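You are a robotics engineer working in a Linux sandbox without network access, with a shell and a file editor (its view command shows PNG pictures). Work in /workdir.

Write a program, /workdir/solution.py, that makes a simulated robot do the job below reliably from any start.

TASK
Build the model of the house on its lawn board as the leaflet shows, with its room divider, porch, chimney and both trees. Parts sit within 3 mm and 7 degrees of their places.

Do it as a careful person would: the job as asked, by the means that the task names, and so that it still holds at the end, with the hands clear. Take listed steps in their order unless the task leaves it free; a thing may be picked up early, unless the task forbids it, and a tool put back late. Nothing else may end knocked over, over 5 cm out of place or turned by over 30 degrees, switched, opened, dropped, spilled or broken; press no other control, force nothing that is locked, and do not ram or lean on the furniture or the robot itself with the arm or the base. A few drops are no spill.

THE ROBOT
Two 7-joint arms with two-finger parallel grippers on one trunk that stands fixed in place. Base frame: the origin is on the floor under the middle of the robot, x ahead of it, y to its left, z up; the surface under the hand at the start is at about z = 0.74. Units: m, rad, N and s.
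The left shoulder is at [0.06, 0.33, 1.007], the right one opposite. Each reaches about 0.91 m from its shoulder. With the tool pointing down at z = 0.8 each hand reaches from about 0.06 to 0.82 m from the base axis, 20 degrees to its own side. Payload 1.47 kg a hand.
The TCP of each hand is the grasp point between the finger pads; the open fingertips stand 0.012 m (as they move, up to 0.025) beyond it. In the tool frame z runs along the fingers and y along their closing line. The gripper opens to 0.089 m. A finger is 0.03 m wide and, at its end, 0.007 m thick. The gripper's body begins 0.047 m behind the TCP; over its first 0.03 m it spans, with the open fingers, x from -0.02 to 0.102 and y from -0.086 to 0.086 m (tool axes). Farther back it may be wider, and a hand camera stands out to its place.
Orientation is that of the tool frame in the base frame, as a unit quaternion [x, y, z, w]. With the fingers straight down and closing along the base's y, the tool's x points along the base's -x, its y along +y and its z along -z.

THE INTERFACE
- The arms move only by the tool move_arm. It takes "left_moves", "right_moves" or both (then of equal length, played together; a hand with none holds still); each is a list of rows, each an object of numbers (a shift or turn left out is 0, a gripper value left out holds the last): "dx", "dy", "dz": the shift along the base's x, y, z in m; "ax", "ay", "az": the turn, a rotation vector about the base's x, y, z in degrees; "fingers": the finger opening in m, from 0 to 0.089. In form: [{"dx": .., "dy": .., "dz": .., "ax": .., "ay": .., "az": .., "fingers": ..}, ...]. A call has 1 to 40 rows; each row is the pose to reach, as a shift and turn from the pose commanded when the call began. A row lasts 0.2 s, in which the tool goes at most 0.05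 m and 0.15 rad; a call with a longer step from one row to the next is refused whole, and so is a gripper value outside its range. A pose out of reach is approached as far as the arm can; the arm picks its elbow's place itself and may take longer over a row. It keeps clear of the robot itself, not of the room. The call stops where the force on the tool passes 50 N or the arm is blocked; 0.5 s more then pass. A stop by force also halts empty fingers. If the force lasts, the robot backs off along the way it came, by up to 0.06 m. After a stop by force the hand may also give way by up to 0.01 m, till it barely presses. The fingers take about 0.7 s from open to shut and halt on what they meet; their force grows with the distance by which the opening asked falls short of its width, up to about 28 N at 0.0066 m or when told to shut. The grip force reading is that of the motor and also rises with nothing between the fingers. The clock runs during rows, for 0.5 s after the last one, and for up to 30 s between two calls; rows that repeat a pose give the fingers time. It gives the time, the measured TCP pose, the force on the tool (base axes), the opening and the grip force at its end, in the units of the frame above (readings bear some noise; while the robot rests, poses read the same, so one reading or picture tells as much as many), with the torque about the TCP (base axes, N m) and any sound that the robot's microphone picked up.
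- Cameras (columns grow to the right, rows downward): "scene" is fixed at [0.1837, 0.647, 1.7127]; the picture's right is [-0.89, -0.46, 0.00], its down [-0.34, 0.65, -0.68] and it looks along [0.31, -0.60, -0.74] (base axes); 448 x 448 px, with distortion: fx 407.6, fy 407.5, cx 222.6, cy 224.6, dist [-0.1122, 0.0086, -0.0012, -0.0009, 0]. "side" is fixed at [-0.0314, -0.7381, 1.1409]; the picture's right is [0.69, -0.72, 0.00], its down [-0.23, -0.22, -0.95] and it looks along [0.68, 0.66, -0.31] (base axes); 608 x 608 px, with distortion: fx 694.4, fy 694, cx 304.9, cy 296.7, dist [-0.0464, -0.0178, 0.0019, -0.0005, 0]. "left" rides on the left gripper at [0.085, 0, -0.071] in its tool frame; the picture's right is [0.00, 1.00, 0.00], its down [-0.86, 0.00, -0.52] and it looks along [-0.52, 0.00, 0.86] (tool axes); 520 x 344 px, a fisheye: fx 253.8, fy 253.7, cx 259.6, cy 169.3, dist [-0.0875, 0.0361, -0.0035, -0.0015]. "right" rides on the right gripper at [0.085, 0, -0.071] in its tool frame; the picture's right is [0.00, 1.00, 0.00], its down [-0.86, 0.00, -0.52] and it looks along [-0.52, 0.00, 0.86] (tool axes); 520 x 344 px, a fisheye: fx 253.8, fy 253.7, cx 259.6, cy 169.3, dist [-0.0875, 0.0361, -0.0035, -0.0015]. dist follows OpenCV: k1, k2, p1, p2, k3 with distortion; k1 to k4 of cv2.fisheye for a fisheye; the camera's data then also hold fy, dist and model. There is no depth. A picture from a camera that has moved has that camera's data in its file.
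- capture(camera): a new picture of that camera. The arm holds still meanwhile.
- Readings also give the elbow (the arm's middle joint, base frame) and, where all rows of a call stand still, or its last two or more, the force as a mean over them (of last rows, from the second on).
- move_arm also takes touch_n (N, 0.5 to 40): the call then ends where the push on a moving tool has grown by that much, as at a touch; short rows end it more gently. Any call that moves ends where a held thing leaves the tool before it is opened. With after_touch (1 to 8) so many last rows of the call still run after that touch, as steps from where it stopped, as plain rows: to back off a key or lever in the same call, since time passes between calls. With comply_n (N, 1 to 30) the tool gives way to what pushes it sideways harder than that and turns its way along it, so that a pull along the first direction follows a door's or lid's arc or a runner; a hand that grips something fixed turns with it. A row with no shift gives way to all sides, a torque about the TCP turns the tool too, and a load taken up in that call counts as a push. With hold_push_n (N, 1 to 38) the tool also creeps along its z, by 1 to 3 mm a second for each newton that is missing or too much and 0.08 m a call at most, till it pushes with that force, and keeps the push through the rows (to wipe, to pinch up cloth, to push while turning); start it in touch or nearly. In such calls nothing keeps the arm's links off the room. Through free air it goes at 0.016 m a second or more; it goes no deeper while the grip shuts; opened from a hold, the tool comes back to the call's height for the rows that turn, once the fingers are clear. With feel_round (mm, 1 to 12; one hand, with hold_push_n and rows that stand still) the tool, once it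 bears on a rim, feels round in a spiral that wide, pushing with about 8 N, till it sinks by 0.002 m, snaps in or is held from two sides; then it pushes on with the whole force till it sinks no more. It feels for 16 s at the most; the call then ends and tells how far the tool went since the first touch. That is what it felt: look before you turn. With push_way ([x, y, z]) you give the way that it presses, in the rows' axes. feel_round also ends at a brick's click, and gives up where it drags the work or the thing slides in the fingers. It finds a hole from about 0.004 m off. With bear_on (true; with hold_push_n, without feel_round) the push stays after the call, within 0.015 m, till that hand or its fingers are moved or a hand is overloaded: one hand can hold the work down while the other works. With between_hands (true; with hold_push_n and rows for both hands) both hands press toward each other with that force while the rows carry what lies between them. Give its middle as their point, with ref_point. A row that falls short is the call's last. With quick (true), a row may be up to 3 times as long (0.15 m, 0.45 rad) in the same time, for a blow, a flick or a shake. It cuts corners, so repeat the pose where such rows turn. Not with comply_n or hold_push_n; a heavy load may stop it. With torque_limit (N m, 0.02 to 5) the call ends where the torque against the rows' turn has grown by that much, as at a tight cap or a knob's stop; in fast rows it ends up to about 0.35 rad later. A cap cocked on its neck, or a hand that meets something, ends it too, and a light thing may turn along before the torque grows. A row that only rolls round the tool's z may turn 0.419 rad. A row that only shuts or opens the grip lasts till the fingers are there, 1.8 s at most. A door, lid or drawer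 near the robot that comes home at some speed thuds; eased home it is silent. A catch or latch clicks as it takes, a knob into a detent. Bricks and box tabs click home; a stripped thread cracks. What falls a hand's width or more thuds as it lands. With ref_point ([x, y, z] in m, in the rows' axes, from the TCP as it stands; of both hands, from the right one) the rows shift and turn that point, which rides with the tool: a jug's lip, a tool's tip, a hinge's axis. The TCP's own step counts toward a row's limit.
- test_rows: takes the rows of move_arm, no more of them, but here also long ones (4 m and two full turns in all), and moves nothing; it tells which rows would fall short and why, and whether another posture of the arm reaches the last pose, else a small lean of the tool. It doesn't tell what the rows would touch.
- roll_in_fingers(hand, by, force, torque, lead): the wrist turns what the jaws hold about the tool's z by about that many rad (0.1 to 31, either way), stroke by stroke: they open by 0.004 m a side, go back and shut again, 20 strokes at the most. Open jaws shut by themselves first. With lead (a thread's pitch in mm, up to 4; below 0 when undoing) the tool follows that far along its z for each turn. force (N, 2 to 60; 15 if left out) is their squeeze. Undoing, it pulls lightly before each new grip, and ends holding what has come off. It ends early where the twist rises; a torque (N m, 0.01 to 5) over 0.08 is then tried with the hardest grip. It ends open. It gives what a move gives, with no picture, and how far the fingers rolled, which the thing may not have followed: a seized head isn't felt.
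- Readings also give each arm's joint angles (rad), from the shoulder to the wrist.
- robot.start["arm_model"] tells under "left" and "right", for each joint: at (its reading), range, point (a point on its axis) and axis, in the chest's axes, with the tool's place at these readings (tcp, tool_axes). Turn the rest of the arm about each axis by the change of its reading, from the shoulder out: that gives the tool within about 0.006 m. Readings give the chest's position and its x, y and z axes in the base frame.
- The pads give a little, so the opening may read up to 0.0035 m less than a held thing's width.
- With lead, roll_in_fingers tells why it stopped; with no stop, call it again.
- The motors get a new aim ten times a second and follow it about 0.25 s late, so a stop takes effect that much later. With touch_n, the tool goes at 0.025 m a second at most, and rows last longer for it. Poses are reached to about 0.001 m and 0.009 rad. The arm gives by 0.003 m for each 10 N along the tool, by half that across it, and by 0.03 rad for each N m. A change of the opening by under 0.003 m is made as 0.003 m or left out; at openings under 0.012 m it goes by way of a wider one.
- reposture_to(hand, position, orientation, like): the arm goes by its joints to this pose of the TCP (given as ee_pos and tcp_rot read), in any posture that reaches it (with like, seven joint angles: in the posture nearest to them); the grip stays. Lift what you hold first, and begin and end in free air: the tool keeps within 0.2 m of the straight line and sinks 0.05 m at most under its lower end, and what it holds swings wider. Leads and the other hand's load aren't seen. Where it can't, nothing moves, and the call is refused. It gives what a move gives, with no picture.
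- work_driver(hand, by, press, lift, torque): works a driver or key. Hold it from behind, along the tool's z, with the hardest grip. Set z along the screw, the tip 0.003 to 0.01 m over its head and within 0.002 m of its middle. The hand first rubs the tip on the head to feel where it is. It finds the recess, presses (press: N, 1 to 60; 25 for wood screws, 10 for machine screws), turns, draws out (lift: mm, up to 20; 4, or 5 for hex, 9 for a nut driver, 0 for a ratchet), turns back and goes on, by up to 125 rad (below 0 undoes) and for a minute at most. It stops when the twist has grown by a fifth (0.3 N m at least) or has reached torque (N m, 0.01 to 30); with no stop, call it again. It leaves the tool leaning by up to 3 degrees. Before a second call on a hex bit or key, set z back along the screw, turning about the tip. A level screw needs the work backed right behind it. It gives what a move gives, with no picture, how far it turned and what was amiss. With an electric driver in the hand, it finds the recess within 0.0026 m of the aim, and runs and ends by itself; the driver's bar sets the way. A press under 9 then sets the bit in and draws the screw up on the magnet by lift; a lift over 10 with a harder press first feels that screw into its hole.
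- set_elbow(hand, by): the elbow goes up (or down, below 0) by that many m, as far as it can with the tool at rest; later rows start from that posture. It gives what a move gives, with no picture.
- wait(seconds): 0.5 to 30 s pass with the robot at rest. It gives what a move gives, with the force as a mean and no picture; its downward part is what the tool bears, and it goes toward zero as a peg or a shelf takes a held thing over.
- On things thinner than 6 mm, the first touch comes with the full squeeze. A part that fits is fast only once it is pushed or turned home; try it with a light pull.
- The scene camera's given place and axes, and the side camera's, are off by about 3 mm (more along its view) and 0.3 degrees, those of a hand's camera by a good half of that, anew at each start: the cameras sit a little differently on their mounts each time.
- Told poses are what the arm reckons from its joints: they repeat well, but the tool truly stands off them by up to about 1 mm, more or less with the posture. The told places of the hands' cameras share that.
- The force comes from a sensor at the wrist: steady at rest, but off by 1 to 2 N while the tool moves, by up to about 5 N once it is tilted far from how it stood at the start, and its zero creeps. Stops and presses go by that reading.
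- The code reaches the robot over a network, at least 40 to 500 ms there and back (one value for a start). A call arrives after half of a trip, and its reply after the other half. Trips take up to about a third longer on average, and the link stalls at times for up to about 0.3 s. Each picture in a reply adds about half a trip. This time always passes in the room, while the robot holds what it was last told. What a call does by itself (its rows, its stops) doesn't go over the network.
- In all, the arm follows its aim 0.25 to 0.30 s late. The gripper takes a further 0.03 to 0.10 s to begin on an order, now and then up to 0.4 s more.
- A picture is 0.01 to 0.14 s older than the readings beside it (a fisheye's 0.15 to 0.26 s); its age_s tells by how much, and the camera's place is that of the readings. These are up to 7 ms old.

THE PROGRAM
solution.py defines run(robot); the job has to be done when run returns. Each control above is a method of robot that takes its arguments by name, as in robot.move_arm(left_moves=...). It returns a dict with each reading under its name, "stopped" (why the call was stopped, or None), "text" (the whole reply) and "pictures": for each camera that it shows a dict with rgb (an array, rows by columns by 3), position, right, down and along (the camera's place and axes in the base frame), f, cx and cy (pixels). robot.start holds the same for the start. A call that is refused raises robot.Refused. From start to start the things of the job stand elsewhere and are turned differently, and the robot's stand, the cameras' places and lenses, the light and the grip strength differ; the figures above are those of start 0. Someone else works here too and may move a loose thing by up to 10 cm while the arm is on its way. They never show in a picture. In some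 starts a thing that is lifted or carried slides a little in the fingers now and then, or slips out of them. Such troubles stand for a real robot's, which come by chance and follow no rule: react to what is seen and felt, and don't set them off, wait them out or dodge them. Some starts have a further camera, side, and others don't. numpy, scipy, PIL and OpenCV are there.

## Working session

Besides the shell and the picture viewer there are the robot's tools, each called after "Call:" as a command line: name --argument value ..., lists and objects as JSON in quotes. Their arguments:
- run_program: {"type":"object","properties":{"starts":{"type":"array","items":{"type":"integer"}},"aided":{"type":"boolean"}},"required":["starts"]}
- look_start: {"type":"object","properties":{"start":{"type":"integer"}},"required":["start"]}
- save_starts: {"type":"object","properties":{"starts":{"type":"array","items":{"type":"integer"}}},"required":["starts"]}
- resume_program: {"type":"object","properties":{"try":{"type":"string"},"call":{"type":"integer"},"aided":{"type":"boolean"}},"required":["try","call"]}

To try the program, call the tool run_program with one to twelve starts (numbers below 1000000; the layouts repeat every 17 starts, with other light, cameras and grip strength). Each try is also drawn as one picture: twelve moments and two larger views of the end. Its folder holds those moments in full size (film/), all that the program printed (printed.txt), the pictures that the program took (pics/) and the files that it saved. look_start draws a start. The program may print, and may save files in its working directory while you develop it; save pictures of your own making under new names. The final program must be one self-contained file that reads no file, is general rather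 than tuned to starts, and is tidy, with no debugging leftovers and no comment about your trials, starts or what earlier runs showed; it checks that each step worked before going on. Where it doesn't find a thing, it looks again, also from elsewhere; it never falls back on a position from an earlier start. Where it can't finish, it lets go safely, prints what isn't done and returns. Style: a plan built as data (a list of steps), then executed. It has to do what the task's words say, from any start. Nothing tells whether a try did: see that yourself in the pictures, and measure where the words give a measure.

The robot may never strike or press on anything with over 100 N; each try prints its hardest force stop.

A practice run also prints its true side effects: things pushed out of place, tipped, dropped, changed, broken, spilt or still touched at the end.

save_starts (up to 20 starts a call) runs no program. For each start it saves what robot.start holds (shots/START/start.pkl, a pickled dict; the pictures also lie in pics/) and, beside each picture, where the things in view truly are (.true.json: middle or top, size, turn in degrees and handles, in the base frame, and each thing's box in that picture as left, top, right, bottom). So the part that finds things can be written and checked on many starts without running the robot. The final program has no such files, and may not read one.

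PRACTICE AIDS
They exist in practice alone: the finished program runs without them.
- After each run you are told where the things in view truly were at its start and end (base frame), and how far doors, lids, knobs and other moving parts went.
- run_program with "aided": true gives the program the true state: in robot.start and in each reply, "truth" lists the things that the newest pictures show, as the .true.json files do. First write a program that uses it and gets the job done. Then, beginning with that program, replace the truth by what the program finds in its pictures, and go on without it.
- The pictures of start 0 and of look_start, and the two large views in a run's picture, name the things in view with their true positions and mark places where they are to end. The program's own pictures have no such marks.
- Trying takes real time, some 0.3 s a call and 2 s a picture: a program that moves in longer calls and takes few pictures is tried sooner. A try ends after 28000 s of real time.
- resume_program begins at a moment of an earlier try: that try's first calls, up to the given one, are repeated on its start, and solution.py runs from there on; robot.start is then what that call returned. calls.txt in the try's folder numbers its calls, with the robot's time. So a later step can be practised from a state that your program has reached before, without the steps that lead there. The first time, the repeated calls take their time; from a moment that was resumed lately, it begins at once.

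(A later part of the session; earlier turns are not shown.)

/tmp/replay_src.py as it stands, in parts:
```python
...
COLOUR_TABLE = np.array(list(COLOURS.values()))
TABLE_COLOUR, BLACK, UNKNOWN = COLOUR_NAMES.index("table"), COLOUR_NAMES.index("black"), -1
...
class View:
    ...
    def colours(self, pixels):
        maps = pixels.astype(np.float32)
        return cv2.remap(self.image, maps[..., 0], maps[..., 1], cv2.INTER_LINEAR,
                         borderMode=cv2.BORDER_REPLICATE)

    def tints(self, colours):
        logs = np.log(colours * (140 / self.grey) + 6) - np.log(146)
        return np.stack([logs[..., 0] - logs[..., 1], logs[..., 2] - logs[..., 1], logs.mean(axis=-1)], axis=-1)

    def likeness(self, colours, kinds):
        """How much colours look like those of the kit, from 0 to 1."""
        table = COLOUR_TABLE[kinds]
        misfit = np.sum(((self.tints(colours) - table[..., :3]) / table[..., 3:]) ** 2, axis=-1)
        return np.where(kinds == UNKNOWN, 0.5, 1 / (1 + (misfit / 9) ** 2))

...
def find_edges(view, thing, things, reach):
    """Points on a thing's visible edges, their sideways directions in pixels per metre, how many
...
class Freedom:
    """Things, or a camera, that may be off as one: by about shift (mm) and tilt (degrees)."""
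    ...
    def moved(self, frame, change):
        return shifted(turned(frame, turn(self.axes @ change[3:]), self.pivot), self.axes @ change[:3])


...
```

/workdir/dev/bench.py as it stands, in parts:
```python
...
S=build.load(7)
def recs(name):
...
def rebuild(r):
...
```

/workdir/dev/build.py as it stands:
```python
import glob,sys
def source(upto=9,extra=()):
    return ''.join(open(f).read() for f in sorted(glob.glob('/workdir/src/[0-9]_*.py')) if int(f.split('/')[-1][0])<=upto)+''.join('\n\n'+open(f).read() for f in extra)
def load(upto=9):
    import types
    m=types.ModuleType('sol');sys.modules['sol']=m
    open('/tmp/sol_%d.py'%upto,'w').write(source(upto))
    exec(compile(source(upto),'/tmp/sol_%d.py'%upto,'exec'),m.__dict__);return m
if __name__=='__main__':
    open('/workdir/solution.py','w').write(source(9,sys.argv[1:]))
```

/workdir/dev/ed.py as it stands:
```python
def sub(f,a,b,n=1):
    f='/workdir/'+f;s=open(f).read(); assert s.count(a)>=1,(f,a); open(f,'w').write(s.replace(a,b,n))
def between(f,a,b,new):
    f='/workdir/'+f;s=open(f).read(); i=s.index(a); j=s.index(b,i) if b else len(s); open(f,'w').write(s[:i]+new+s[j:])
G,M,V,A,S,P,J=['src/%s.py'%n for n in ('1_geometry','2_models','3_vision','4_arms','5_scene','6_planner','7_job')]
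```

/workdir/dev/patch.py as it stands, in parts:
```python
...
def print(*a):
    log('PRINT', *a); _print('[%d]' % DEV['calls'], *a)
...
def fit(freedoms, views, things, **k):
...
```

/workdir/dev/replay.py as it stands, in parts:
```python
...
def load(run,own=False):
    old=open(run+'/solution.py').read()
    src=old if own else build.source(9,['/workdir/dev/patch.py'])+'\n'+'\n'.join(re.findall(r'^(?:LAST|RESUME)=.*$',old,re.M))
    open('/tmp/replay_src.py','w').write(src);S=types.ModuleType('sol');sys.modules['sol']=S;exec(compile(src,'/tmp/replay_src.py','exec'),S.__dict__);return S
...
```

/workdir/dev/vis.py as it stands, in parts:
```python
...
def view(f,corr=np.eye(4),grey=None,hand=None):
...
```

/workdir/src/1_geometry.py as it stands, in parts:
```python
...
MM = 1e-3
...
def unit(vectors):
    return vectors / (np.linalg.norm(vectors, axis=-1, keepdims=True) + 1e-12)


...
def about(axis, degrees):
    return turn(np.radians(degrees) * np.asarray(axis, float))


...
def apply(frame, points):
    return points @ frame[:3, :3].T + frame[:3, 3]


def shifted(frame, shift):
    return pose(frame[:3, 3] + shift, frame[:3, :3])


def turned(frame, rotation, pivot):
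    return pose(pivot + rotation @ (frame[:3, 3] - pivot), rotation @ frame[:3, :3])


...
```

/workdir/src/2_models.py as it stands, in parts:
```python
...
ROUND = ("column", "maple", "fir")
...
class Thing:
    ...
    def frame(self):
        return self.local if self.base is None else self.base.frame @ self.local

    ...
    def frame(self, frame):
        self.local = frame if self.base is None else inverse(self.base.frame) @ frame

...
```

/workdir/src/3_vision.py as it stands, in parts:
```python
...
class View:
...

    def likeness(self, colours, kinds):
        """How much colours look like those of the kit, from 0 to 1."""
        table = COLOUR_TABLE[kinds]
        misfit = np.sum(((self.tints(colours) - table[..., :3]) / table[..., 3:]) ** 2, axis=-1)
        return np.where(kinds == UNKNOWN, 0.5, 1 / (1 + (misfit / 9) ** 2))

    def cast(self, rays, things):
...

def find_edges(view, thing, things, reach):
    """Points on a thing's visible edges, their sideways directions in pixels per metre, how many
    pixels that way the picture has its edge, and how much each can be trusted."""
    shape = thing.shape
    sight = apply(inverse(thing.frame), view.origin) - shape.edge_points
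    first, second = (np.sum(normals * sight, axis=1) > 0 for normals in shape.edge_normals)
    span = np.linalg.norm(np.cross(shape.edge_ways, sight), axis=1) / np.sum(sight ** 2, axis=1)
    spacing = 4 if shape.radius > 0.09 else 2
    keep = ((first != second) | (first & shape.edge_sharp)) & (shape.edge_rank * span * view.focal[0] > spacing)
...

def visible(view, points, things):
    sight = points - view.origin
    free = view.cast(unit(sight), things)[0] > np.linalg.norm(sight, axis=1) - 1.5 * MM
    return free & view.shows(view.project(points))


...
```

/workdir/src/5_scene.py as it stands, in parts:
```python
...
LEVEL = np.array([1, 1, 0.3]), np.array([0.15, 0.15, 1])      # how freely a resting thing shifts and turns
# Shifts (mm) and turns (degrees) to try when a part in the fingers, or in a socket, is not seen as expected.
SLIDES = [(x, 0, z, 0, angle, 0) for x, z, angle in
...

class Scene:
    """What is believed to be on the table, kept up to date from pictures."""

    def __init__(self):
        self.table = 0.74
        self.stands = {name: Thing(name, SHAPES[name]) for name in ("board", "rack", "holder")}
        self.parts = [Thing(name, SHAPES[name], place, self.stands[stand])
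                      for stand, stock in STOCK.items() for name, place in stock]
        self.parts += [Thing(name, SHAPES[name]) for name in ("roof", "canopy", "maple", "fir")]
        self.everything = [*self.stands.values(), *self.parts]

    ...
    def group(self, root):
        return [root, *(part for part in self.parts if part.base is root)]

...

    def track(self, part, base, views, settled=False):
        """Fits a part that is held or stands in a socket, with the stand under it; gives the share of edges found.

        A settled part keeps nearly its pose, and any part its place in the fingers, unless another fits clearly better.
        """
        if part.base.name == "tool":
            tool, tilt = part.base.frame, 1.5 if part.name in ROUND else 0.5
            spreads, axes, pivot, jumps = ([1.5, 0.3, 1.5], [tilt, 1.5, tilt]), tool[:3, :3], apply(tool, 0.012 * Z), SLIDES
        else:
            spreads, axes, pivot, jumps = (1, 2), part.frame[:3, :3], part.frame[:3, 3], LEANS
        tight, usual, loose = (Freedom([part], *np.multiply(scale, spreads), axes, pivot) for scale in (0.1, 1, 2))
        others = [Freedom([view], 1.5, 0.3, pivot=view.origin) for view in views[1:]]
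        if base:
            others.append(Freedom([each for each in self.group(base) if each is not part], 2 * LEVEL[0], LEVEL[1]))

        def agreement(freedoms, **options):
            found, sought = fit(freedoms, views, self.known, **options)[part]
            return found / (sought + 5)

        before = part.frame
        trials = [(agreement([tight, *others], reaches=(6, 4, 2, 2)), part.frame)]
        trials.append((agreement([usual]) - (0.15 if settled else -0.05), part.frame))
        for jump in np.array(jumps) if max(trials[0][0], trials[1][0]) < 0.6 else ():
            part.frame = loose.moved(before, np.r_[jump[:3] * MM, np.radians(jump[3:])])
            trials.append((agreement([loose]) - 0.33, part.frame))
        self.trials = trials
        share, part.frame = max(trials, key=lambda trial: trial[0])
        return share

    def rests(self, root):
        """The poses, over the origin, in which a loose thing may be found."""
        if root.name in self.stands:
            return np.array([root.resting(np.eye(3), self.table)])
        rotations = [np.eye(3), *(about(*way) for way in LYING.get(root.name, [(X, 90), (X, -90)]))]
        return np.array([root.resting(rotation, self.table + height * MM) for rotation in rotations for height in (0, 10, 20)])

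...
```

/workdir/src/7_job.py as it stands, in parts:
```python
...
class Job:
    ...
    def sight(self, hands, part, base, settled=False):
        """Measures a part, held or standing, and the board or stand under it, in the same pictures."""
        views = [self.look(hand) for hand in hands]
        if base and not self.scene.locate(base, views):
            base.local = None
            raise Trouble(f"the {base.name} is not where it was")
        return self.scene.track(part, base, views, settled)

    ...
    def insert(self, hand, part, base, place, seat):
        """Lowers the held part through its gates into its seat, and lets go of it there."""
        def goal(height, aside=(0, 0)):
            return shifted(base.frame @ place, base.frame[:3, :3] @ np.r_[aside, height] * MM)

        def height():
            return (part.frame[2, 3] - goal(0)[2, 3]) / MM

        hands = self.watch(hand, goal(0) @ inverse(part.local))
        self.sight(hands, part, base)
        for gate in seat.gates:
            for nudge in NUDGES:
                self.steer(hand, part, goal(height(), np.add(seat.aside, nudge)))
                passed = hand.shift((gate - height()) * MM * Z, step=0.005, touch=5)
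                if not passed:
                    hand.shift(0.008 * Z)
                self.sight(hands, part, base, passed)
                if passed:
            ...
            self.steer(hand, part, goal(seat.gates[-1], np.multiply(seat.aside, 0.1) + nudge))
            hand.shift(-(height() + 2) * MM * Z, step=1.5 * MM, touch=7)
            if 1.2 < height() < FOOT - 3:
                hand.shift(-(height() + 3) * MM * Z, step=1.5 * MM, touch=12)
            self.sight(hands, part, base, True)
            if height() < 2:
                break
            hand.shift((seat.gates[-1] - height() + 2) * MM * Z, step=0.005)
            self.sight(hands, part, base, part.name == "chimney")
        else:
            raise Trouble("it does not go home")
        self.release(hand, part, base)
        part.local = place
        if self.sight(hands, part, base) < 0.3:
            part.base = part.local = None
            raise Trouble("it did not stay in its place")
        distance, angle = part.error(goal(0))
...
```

```bash
cd /workdir/dev; python3 - <<'E'
from ed import *
sub(V,'''    def likeness(self, colours, kinds):
        """How much colours look like those of the kit, from 0 to 1."""
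        table = COLOUR_TABLE[kinds]
        misfit = np.sum(((self.tints(colours) - table[..., :3]) / table[..., 3:]) ** 2, axis=-1)
        return np.where(kinds == UNKNOWN, 0.5, 1 / (1 + (misfit / 9) ** 2))
''','''    def likeness(self, colours, kinds, shade=0):
        """How much colours look like those of the kit, from 0 to 1; shade is an allowance for dark ones."""
        table = COLOUR_TABLE[kinds]
        misfit = self.tints(colours) - table[..., :3]
        misfit = np.sum((misfit / table[..., 3:] / (1 + shade * np.maximum(-misfit[..., 2:], 0))) ** 2, axis=-1)
        return np.where(kinds == UNKNOWN, 0.5, 1 / (1 + (misfit / 9) ** 2))
''')
sub(V,'def find_edges(view, thing, things, reach):','def find_edges(view, thing, things, reach, shade=0):')
sub(V,'''    likely = (view.likeness(colours[:, :-10], before[:, None]) + 0.1) \\
        * (view.likeness(colours[:, 10:], after[:, None]) + 0.1)''','''    likely = (view.likeness(colours[:, :-10], before[:, None], shade) + 0.1) \\
        * (view.likeness(colours[:, 10:], after[:, None], shade) + 0.1)''')
sub(V,'''def visible(view''','''def support(thing, views, things):
    """By how many the edge points of a thing that the pictures bear out exceed those that they don't."""
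    found = (find_edges(view, thing, things, 2, shade=1.2)[2:] for view in views)
    return sum(distinct @ (2 * worth * np.exp(-offsets ** 2 / 2) - 0.6) for offsets, worth, distinct in found)


def visible(view''')
between(S,'# Shifts (mm) and turns','\n\nclass Scene','''# How a part may slide in the fingers: down and across (mm), and round their closing line (degrees).
SLIDES = [(down, across, angle) for down in range(11) for across in (0, -4, 4) for angle in range(-6, 7, 2)
          if not across or (down % 3 == 0 and angle % 4 == 0)]
# How it may stand wrong in a socket: too high (mm), and leaning about its x and y (degrees).
LEANS = [(0, 0, 0), (2, 0, 0), (4, 0, 0), (6, 0, 0), (8, 0, 0), (0, 6, 0), (0, -6, 0), (0, 0, 6), (0, 0, -6)]
''')
between(S,'    def track(self','    def rests(','''    def track(self, part, base, views, settled=False):
        """Fits a part that is held or stands in a socket, with the stand under it; gives the share of edges found.

        A settled part keeps its pose unless another fits clearly better.
        """
        if part.base.name == "tool":
            tool, tilt = part.base.frame, 1.5 if part.name in ROUND else 0.5
            spreads, axes, pivot = ([1, 0.3, 1], [tilt, 1.2, tilt]), tool[:3, :3], apply(tool, 0.012 * Z)
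            down = unit(-axes[2] * [1, 0, 1])
            jumps = [np.r_[fall * down + across * np.cross(Y, down), 0, angle, 0] for fall, across, angle in SLIDES]
        else:
            spreads, axes, pivot = (1, 2), part.frame[:3, :3], part.frame[:3, 3]
            jumps = [np.r_[0, 0, lean, 0] for lean in LEANS]
        tight, usual = (Freedom([part], *np.multiply(scale, spreads), axes, pivot) for scale in (0.1, 1))
        others = [Freedom([view], 1.5, 0.3, pivot=view.origin) for view in views[1:]]
        if base:
            others.append(Freedom([each for each in self.group(base) if each is not part], 2 * LEVEL[0], LEVEL[1]))
        sought = fit([tight, *others], views, self.known, reaches=(6, 4, 2, 2))[part][1]
        before, margin = part.frame, 5 + 0.1 * sought if settled else 1.5

        def worth(jump):
            part.frame = usual.moved(before, np.r_[jump[:3] * MM, np.radians(jump[3:])])
            doubt = margin * jump.any() + 0.2 * np.linalg.norm(jump[:3]) + 1.5 * np.linalg.norm(jump[3:])
            return support(part, views, self.known) - doubt

        jump = max(jumps, key=worth)
        worth(jump)
        found, sought = fit([tight if settled and not jump.any() else usual], views, self.known, reaches=(4, 3, 2, 2))[part]
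        return found / (sought + 5)

''')
sub(J,'self.sight(hands, part, base, part.name == "chimney")','self.sight(hands, part, base)')
E
cat > b3.py <<'E'
from bench import *
import time,collections
for run in sys.argv[1:]:
    n=0
    for r in recs(run):
        if r['tool'] is None: n=0;continue
        n+=1
        if n>1: continue
        out=[];ref=None
        for j in [(0,0,0),(4,0,0),(7,0,0),(5,0,4),(5,0,-4),(4,3,0)]:
            sc,part,base,views=rebuild(r);tool=part.base.frame
            if ref is not None: part.local=ref
            part.frame=S.shifted(S.turned(part.frame,S.about(tool[:3,1],j[2]),S.apply(tool,.012*S.Z)),1e-3*(j[0]*S.Z+j[1]*S.unit(np.cross(tool[:3,1],S.Z))))
            t=time.time();a=sc.track(part,base,views)
            if ref is None:
                ref=part.local;out.append('%.2f foot%s %.1fs'%(a,tool[:3,:3]@(ref-r['grasp'])[:3,3]*1e3,time.time()-t))
            else:
                e=tool[:3,:3]@(part.local-ref)[:3,3]*1e3;out.append('%.1f/%.1f'%(np.hypot(*e[:2]),e[2]) if np.linalg.norm(e)>.7 else '.')
        print(run[4:],r['call'],part.name[:6],*out,flush=True)
E
export OMP_NUM_THREADS=1 OPENBLAS_NUM_THREADS=1; (timeout 560 python3 b3.py 012_start2 012_start9 > /tmp/a.txt 2>&1 & timeout 560 python3 b3.py 012_start3 012_start5 >/tmp/b.txt 2>&1; wait); cat /tmp/a.txt /tmp/b.txt | sort -k3,3 -s
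```

```text
start3 421 canopy 0.91 foot[ 0.3 -0.  -0.7] 1.4s . . . . .
start5 364 canopy 0.87 foot[-0.3 -0.  -6.1] 1.5s . . . . .
start2 460 chimne 0.78 foot[ 0.4 -1.7  0.6] 1.2s 0.6/0.4 . 1.8/0.6 1.4/0.2 2.3/-6.8
start9 528 chimne 0.84 foot[-0.3  0.3  0.8] 1.2s . . 0.6/0.7 0.7/-1.4 1.7/-6.6
start3 545 chimne 0.82 foot[ 0.9  1.5 -2. ] 1.4s . . 2.6/1.6 1.1/1.2 1.2/-4.3
start5 629 chimne 0.83 foot[ 5.3  0.3 -4.6] 1.2s 0.9/-1.7 1.0/-1.6 1.6/-0.5 0.5/-3.9 1.0/-6.4
start2 289 column 0.57 foot[ 3.6 -0.  -6. ] 1.0s 0.5/1.9 0.5/1.9 0.4/2.0 . 0.1/0.9
start2 332 column 0.69 foot[-0.7  0.5 -0.1] 1.1s . . 2.9/-1.1 . .
start9 357 column 0.67 foot[-0.7 -0.1  0. ] 1.0s . . . . 0.2/0.8
start9 392 column 0.75 foot[-1.  -0.2  0.1] 1.0s . . 1.3/-0.5 . 0.2/0.8
start3 298 column 0.49 foot[ 0.4 -0.3 -1.4] 1.0s . . 0.3/1.0 0.3/2.1 0.4/1.1
start3 332 column 0.69 foot[ 3.4  0.6 -2.9] 1.0s . . 0.2/0.8 0.3/-1.0 0.3/0.9
start5 301 column 0.62 foot[ 0.1 -0.2  0.3] 1.1s . . 2.7/-1.0 . 0.5/1.0
start5 332 column 0.80 foot[-0.2 -0.4 -0.3] 1.1s . . 2.8/-1.1 . 0.3/0.8
start2 35 divide 0.89 foot[-0.5  0.2 -0.5] 1.0s . . . . .
start9 48 divide 0.88 foot[ 0.3  0.  -0.1] 1.0s . . . . .
start3 48 divide 0.90 foot[ 1.2  0.3 -0.5] 1.0s . . . . .
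start5 47 divide 0.88 foot[-0.  -0.1 -0. ] 1.1s . . . . .
start2 92 door 0.80 foot[0.  0.4 0. ] 0.7s . . 0.3/0.8 . 0.4/0.9
start9 82 door 0.89 foot[-0.1 -0.8 -0.2] 0.7s . . 1.1/-3.1 2.8/-2.8 0.5/-2.1
start3 81 door 0.81 foot[ 0.1 -0.1 -0.9] 0.6s 1.1/-1.0 1.1/-1.1 1.3/-3.8 0.5/-1.1 1.4/-3.1
start5 80 door 0.83 foot[ 0.3  0.5 -2.1] 0.7s . . . . 0.2/0.7
start2 127 doorwa 0.93 foot[-0.1 -0.7 -6.4] 2.0s . . . . 3.3/1.6
start9 134 doorwa 0.95 foot[ 0.2 -0.4 -0. ] 2.1s . . . 1.3/0.3 2.6/1.5
start3 114 doorwa 0.93 foot[ 0.5  1.2 -0.4] 1.9s 0.3/0.8 . . 0.6/0.4 2.7/1.9
start5 115 doorwa 0.85 foot[ 0.2 -0.4 -2.3] 2.1s 0.3/-1.0 0.3/-1.0 0.6/-0.6 0.3/-0.8 1.1/-1.9
start2 365 fir 0.91 foot[-0.6  0.5  0.3] 0.9s . . . . .
start2 537 fir 0.78 foot[-0.  -0.2 -1.1] 1.7s . . . . .
start9 423 fir 0.81 foot[0.3 0.2 0.3] 0.9s . . . . .
start9 606 fir 0.90 foot[-0.2  0.3  0.3] 1.9s . . . . 1.2/0.0
start3 616 fir 0.86 foot[ 0.5  0.  -1.8] 2.1s . . . . 3.4/0.5
start5 790 fir 0.94 foot[-1.1  0.3 -0.7] 1.8s . . . . 1.2/-0.1
start2 211 gable 0.91 foot[-0.2  0.3 -6. ] 1.5s . . . . .
start2 249 gable 0.94 foot[-0.3  0.   0.1] 1.4s . . . . 0.5/0.6
start9 267 gable 0.93 foot[-0.6 -0.4  0.1] 1.6s 0.2/1.3 . . . 0.2/1.3
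start9 305 gable 0.95 foot[-0.3 -0.3  0.5] 1.5s . . . . .
start3 206 gable 0.94 foot[0.4 0.  0. ] 1.5s 0.1/1.3 . . . 0.3/0.7
start3 247 gable 0.94 foot[ 0.2 -0.2  0. ] 1.5s . . . . .
start5 219 gable 0.93 foot[ 0.1 -0.1 -0.2] 1.5s . . 0.4/-0.7 . .
start5 261 gable 0.88 foot[0.3 0.1 0.4] 1.5s 0.4/1.4 . 0.3/0.8 0.2/0.8 0.2/1.0
start2 503 maple 0.67 foot[0.2 0.4 0.1] 1.5s . . . . .
start9 569 maple 0.72 foot[-0.1 -0.6  0.2] 1.2s . . . 1.5/-0.1 .
start3 364 maple 0.73 foot[ 1.1 -0.1 -0.6] 0.7s . . 4.6/0.4 . .
start3 582 maple 0.72 foot[-0.6  0.7 -1.4] 1.3s . . . 2.8/0.2 .
start5 704 maple 0.69 foot[-0.2 -0.5 -0.2] 1.2s . . 1.5/-0.1 3.0/-0.1 .
start2 427 roof 0.91 foot[-0.2 -0.4 -0.1] 2.2s 0.8/0.7 . . . 1.4/0.7
start9 486 roof 0.84 foot[ 0.4 -0.4 -0. ] 2.1s 1.0/0.5 . . . .
start3 459 roof 0.85 foot[-0.1  1.2  0.3] 2.2s . . . . .
start5 400 roof 0.86 foot[ 0.2  0.6 -0.3] 2.3s . . . . .
start2 175 window 0.95 foot[ 0.1 -0.5 -0.2] 1.7s 0.9/2.5 . 1.5/0.5 . 0.8/2.6
start9 178 window 0.93 foot[-0.2  0.5 -0.2] 1.8s 0.5/2.8 . 1.1/0.7 0.6/-0.9 1.1/2.4
start3 168 window 0.90 foot[ 0.3 -0.9 -0.6] 1.6s . . . . 1.1/0.0
start5 161 window 0.95 foot[-0.  3. -5.] 1.8s 0.2/2.7 . . 1.5/-1.0 0.3/2.5
```

```bash
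cd /workdir/runs; grep -h inhand 012_start2/log.txt | awk '$1>=285 && $1<=340' | cut -c1-150; echo; grep -h inhand 012_start3/log.txt | awk '($1>=295 && $1<=340) || ($1>=545&&$1<=560)'| cut -c1-150; echo; grep -h inhand 012_start5/log.txt | awk '($1>=78 && $1<=120) || ($1>=625&&$1<=660)'| cut -c1-150
```

```text
 290   426   inhand column true [-1.7 -0.8 -1.1] est [-1.4 -0.1 -0.9] [0.  0.2 0. ] tilt 1 0
 297   435   inhand column true [-1.5 -0.2 -0.3] est [-1.4 -0.1 -0.9] [0.  0.2 0. ] tilt 1 0
 302   441   inhand column true [-1.7 -0.2 -1.2] est [-1.4 -0.1 -0.9] [0.  0.2 0. ] tilt 1 0
 305   444   inhand column true [-1.3 -0.1 -0.9] est [-1.2 -0.2 -0.6] [0.3 0.3 0.1] tilt 1 0
 312   454   inhand column true [-1.1 -0.  -0.6] est [-1.2 -0.2 -0.6] [0.3 0.3 0.1] tilt 1 0
 333   488   inhand column true [-0.9 -0.4  0.4] est [-0.8 -0.2 -0. ] [ 0.4 -0.1  0.2] tilt 0 0
 338   494   inhand column true [-1.  -0.3  0.3] est [-0.9 -0.2 -0. ] [ 0.3 -0.1  0.2] tilt 1 0

 299   413   inhand column true [ 2.8 -0.2  1.5] est [0.3 0.1 0.3] [-0.4  0.4  0. ] tilt 1 1
 305   421   inhand column true [2.6 0.2 1.6] est [0.3 0.1 0.3] [-0.4  0.4  0. ] tilt 1 1
 312   429   inhand column true [ 2.4 -0.5  1.7] est [0.4 0.1 0.3] [-0.4  0.4  0. ] tilt 1 1
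 333   459   inhand column true [ 2.1 -0.4  2.9] est [ 0.8 -0.2  0.6] [0.4 0.4 0.1] tilt 0 0
 338   465   inhand column true [ 2.2 -0.2  2.1] est [ 0.8 -0.2  0.6] [0.4 0.4 0.1] tilt 0 0
 546   735   inhand chimney true [ 3.6 -1.   1.3] est [ 0.3 -0.8  1.6] [0.6 0.4 0.1] tilt 1 0
 551   741   inhand chimney true [ 3.2 -0.8  1.2] est [ 0.5 -0.8  1.6] [0.6 0.4 0.1] tilt 0 1
 557   750   inhand chimney true [ 2.7 -0.8  0.8] est [ 0.5 -0.8  1.6] [0.6 0.5 0.1] tilt 1 1

  81   137   inhand door true [ 1.  -1.1  0. ] est [-0.  -0.2  0.1] [ 0.2  1.7 -0. ] tilt 0 0
  88   144   inhand door true [ 0.5 -1.   0.5] est [-0.  -0.2  0.1] [ 0.2  1.7 -0. ] tilt 2 2
  95   152   inhand door true [ 0.9 -0.4  0.2] est [-0.1 -0.2  0.1] [ 0.2  1.7 -0. ] tilt 2 2
 116   182   inhand doorway wall true [ 0.3 -0.8  2.7] est [ 0.2 -0.1  2.1] [0.2 0.2 0. ] tilt 0 0
 630   871   inhand chimney true [-0.3 -0.1  7.5] est [ 0.4 -0.3  2.6] [0.3 2.4 0.1] tilt 3 1
 637   880   inhand chimney true [-0.5 -0.6  7. ] est [-0.5 -0.2  5.1] [0.4 3.  0. ] tilt 0 3
 645   891   inhand chimney true [-0.4 -0.8  7.4] est [-0.5 -0.2  5.1] [0.4 3.  0. ] tilt 0 3
 653   902   inhand chimney true [-1.7  0.7  6.8] est [-0.6 -0.2  5.1] [0.4 3.  0. ] tilt 0 2
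 656   906   inhand chimney true [-1.2  0.1  6.6] est [-0.6 -0.2  5. ] [0.4 3.  0. ] tilt 0 3
```

```bash
cd /workdir/dev; cat > g4.py <<'E'
# supports on a grid round the grasp pose, for first and later sights of small parts
from bench import *
J=[(d,a,t) for d in range(-7,11) for a in (0,) for t in range(-8,9,2)]
res=[]
for run in sys.argv[2:]:
    n=0
    for r in recs(run):
        if r['tool'] is None: n=0;continue
        n+=1
        if n>2 or r['name'] not in ('column','door','maple','chimney'): continue
        sc,part,base,views=rebuild(r);tool=part.base.frame;part.local=r['grasp'];keep=S.SLIDES[:];S.SLIDES[:]=[(0,0,0)];sc.track(part,base,views,True);S.SLIDES[:]=keep
        ref=part.frame;kn=sc.known;g=[]
        for d,a,t in J:
            part.frame=S.shifted(S.turned(ref,S.about(tool[:3,1],t),S.apply(tool,.012*S.Z)),-1e-3*d*S.Z);g.append([S.support(part,[v],kn) for v in views])
        res.append(dict(run=run,call=r['call'],name=r['name'],n=n,g=np.array(g).reshape(18,9,-1)))
    pickle.dump(res,open('/workdir/data/grid%s.pkl'%sys.argv[1],'wb'))
E
export OMP_NUM_THREADS=1 OPENBLAS_NUM_THREADS=1; (timeout 570 python3 g4.py a 012_start2 012_start9 012_start12 012_start1 012_start6 012_start11 011_start8 011_start2 > /tmp/a.txt 2>&1 & timeout 570 python3 g4.py b 012_start3 012_start5 012_start10 011_start0 011_start6 011_start10 011_start11 012_start14 >/tmp/b.txt 2>&1; wait); tail -n 3 /tmp/a.txt /tmp/b.txt
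cat > g5.py <<'E'
import pickle,numpy as np
R=[r for k in 'ab' for r in pickle.load(open('/workdir/data/grid%s.pkl'%k,'rb'))]
D=np.arange(-7,11)[:,None];T=np.arange(-8,9,2)[None]
for name in ('column','door','maple','chimney'):
  for n in (1,2):
    o=[];q=[]
    for r in R:
        if r['name']!=name or r['n']!=n: continue
        s=r['g'].sum(2);base=(s-1.5*abs(T)-.2*abs(D))[6:9,3:6].max()
        w=np.where((D>=3)&(abs(T)<=6),s-1.5*abs(T)-.2*D,-99);i,j=np.unravel_index(w.argmax(),w.shape)
        o.append((w.max()-base,D[i,0],T[0,j],r['run'][1:3]+'.'+r['run'][9:],r['call']));q.append(base-s[0:3,2:7].max(0))
    o.sort(reverse=True);print(name,n,len(o),'false:',' '.join('%.0f(%d,%d,%s:%d)'%x for x in o[:5]));q=np.array(q);print('    gain of a true slide at turn 0: ',np.percentile(q[:,2],[0,10,25,50]).round(),' +-4:',np.percentile(q[:,[0,4]].min(1),[0,10,25,50]).round())
E
python3 g5.py
```

```text
==> /tmp/a.txt <==

==> /tmp/b.txt <==
  File "/workdir/dev/bench.py", line 7, in recs
    f=open(p if os.path.exists(p) else '/workdir/data/%s.pkl'%name,'rb');out=[]
FileNotFoundError: [Errno 2] No such file or directory: '/workdir/data/011_start10.pkl'
column 1 24 false: 7(3,4,12.3:332) -2(3,4,12.10:301) -2(3,2,11.0:318) -4(3,0,12.3:298) -5(8,-2,12.2:289)
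    gain of a true slide at turn 0:  [ 2.  5.  9. 15.]  +-4: [-3.  2. 10. 13.]
column 2 24 false: -1(3,0,12.6:342) -1(4,0,12.10:306) -2(3,0,12.2:337) -3(5,0,12.3:337) -4(4,0,11.0:325)
    gain of a true slide at turn 0:  [ 5.  6.  8. 13.]  +-4: [-5.  3.  8. 12.]
door 1 13 false: -6(3,-2,12.5:80) -8(3,0,12.9:82) -9(3,0,12.11:78) -9(3,-2,12.2:92) -9(3,-2,12.10:70)
    gain of a true slide at turn 0:  [22. 27. 30. 37.]  +-4: [ 8. 16. 21. 25.]
door 2 13 false: 9(3,0,12.5:87) 5(8,-4,12.2:99) 3(3,0,12.12:89) 3(8,0,12.3:88) 2(9,2,12.11:83)
    gain of a true slide at turn 0:  [13. 14. 19. 24.]  +-4: [ 1.  4. 10. 20.]
maple 1 9 false: -42(3,0,12.3:582) -97(3,0,12.3:364) -97(3,-2,12.10:454) -97(3,-2,12.2:503) -110(3,-2,12.5:704)
    gain of a true slide at turn 0:  [116. 127. 131. 139.]  +-4: [110. 119. 122. 141.]
maple 2 9 false: -44(3,0,12.3:587) -70(3,-2,12.12:472) -77(3,0,12.10:461) -80(3,-2,12.5:708) -83(3,2,11.8:633)
    gain of a true slide at turn 0:  [ 76.  91.  95. 100.]  +-4: [ 71.  86.  93. 100.]
chimney 1 9 false: 17(4,2,12.5:629) 9(3,0,12.1:866) -8(3,0,12.3:545) -12(3,0,12.12:426) -17(3,0,12.2:460)
    gain of a true slide at turn 0:  [13. 27. 33. 44.]  +-4: [ 53.  89. 108. 119.]
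chimney 2 9 false: 6(3,0,12.1:872) 4(10,2,12.5:636) -3(3,0,12.3:550) -7(5,0,11.8:571) -12(3,0,12.2:467)
    gain of a true slide at turn 0:  [30. 39. 42. 49.]  +-4: [ 73.  84. 106. 117.]
```

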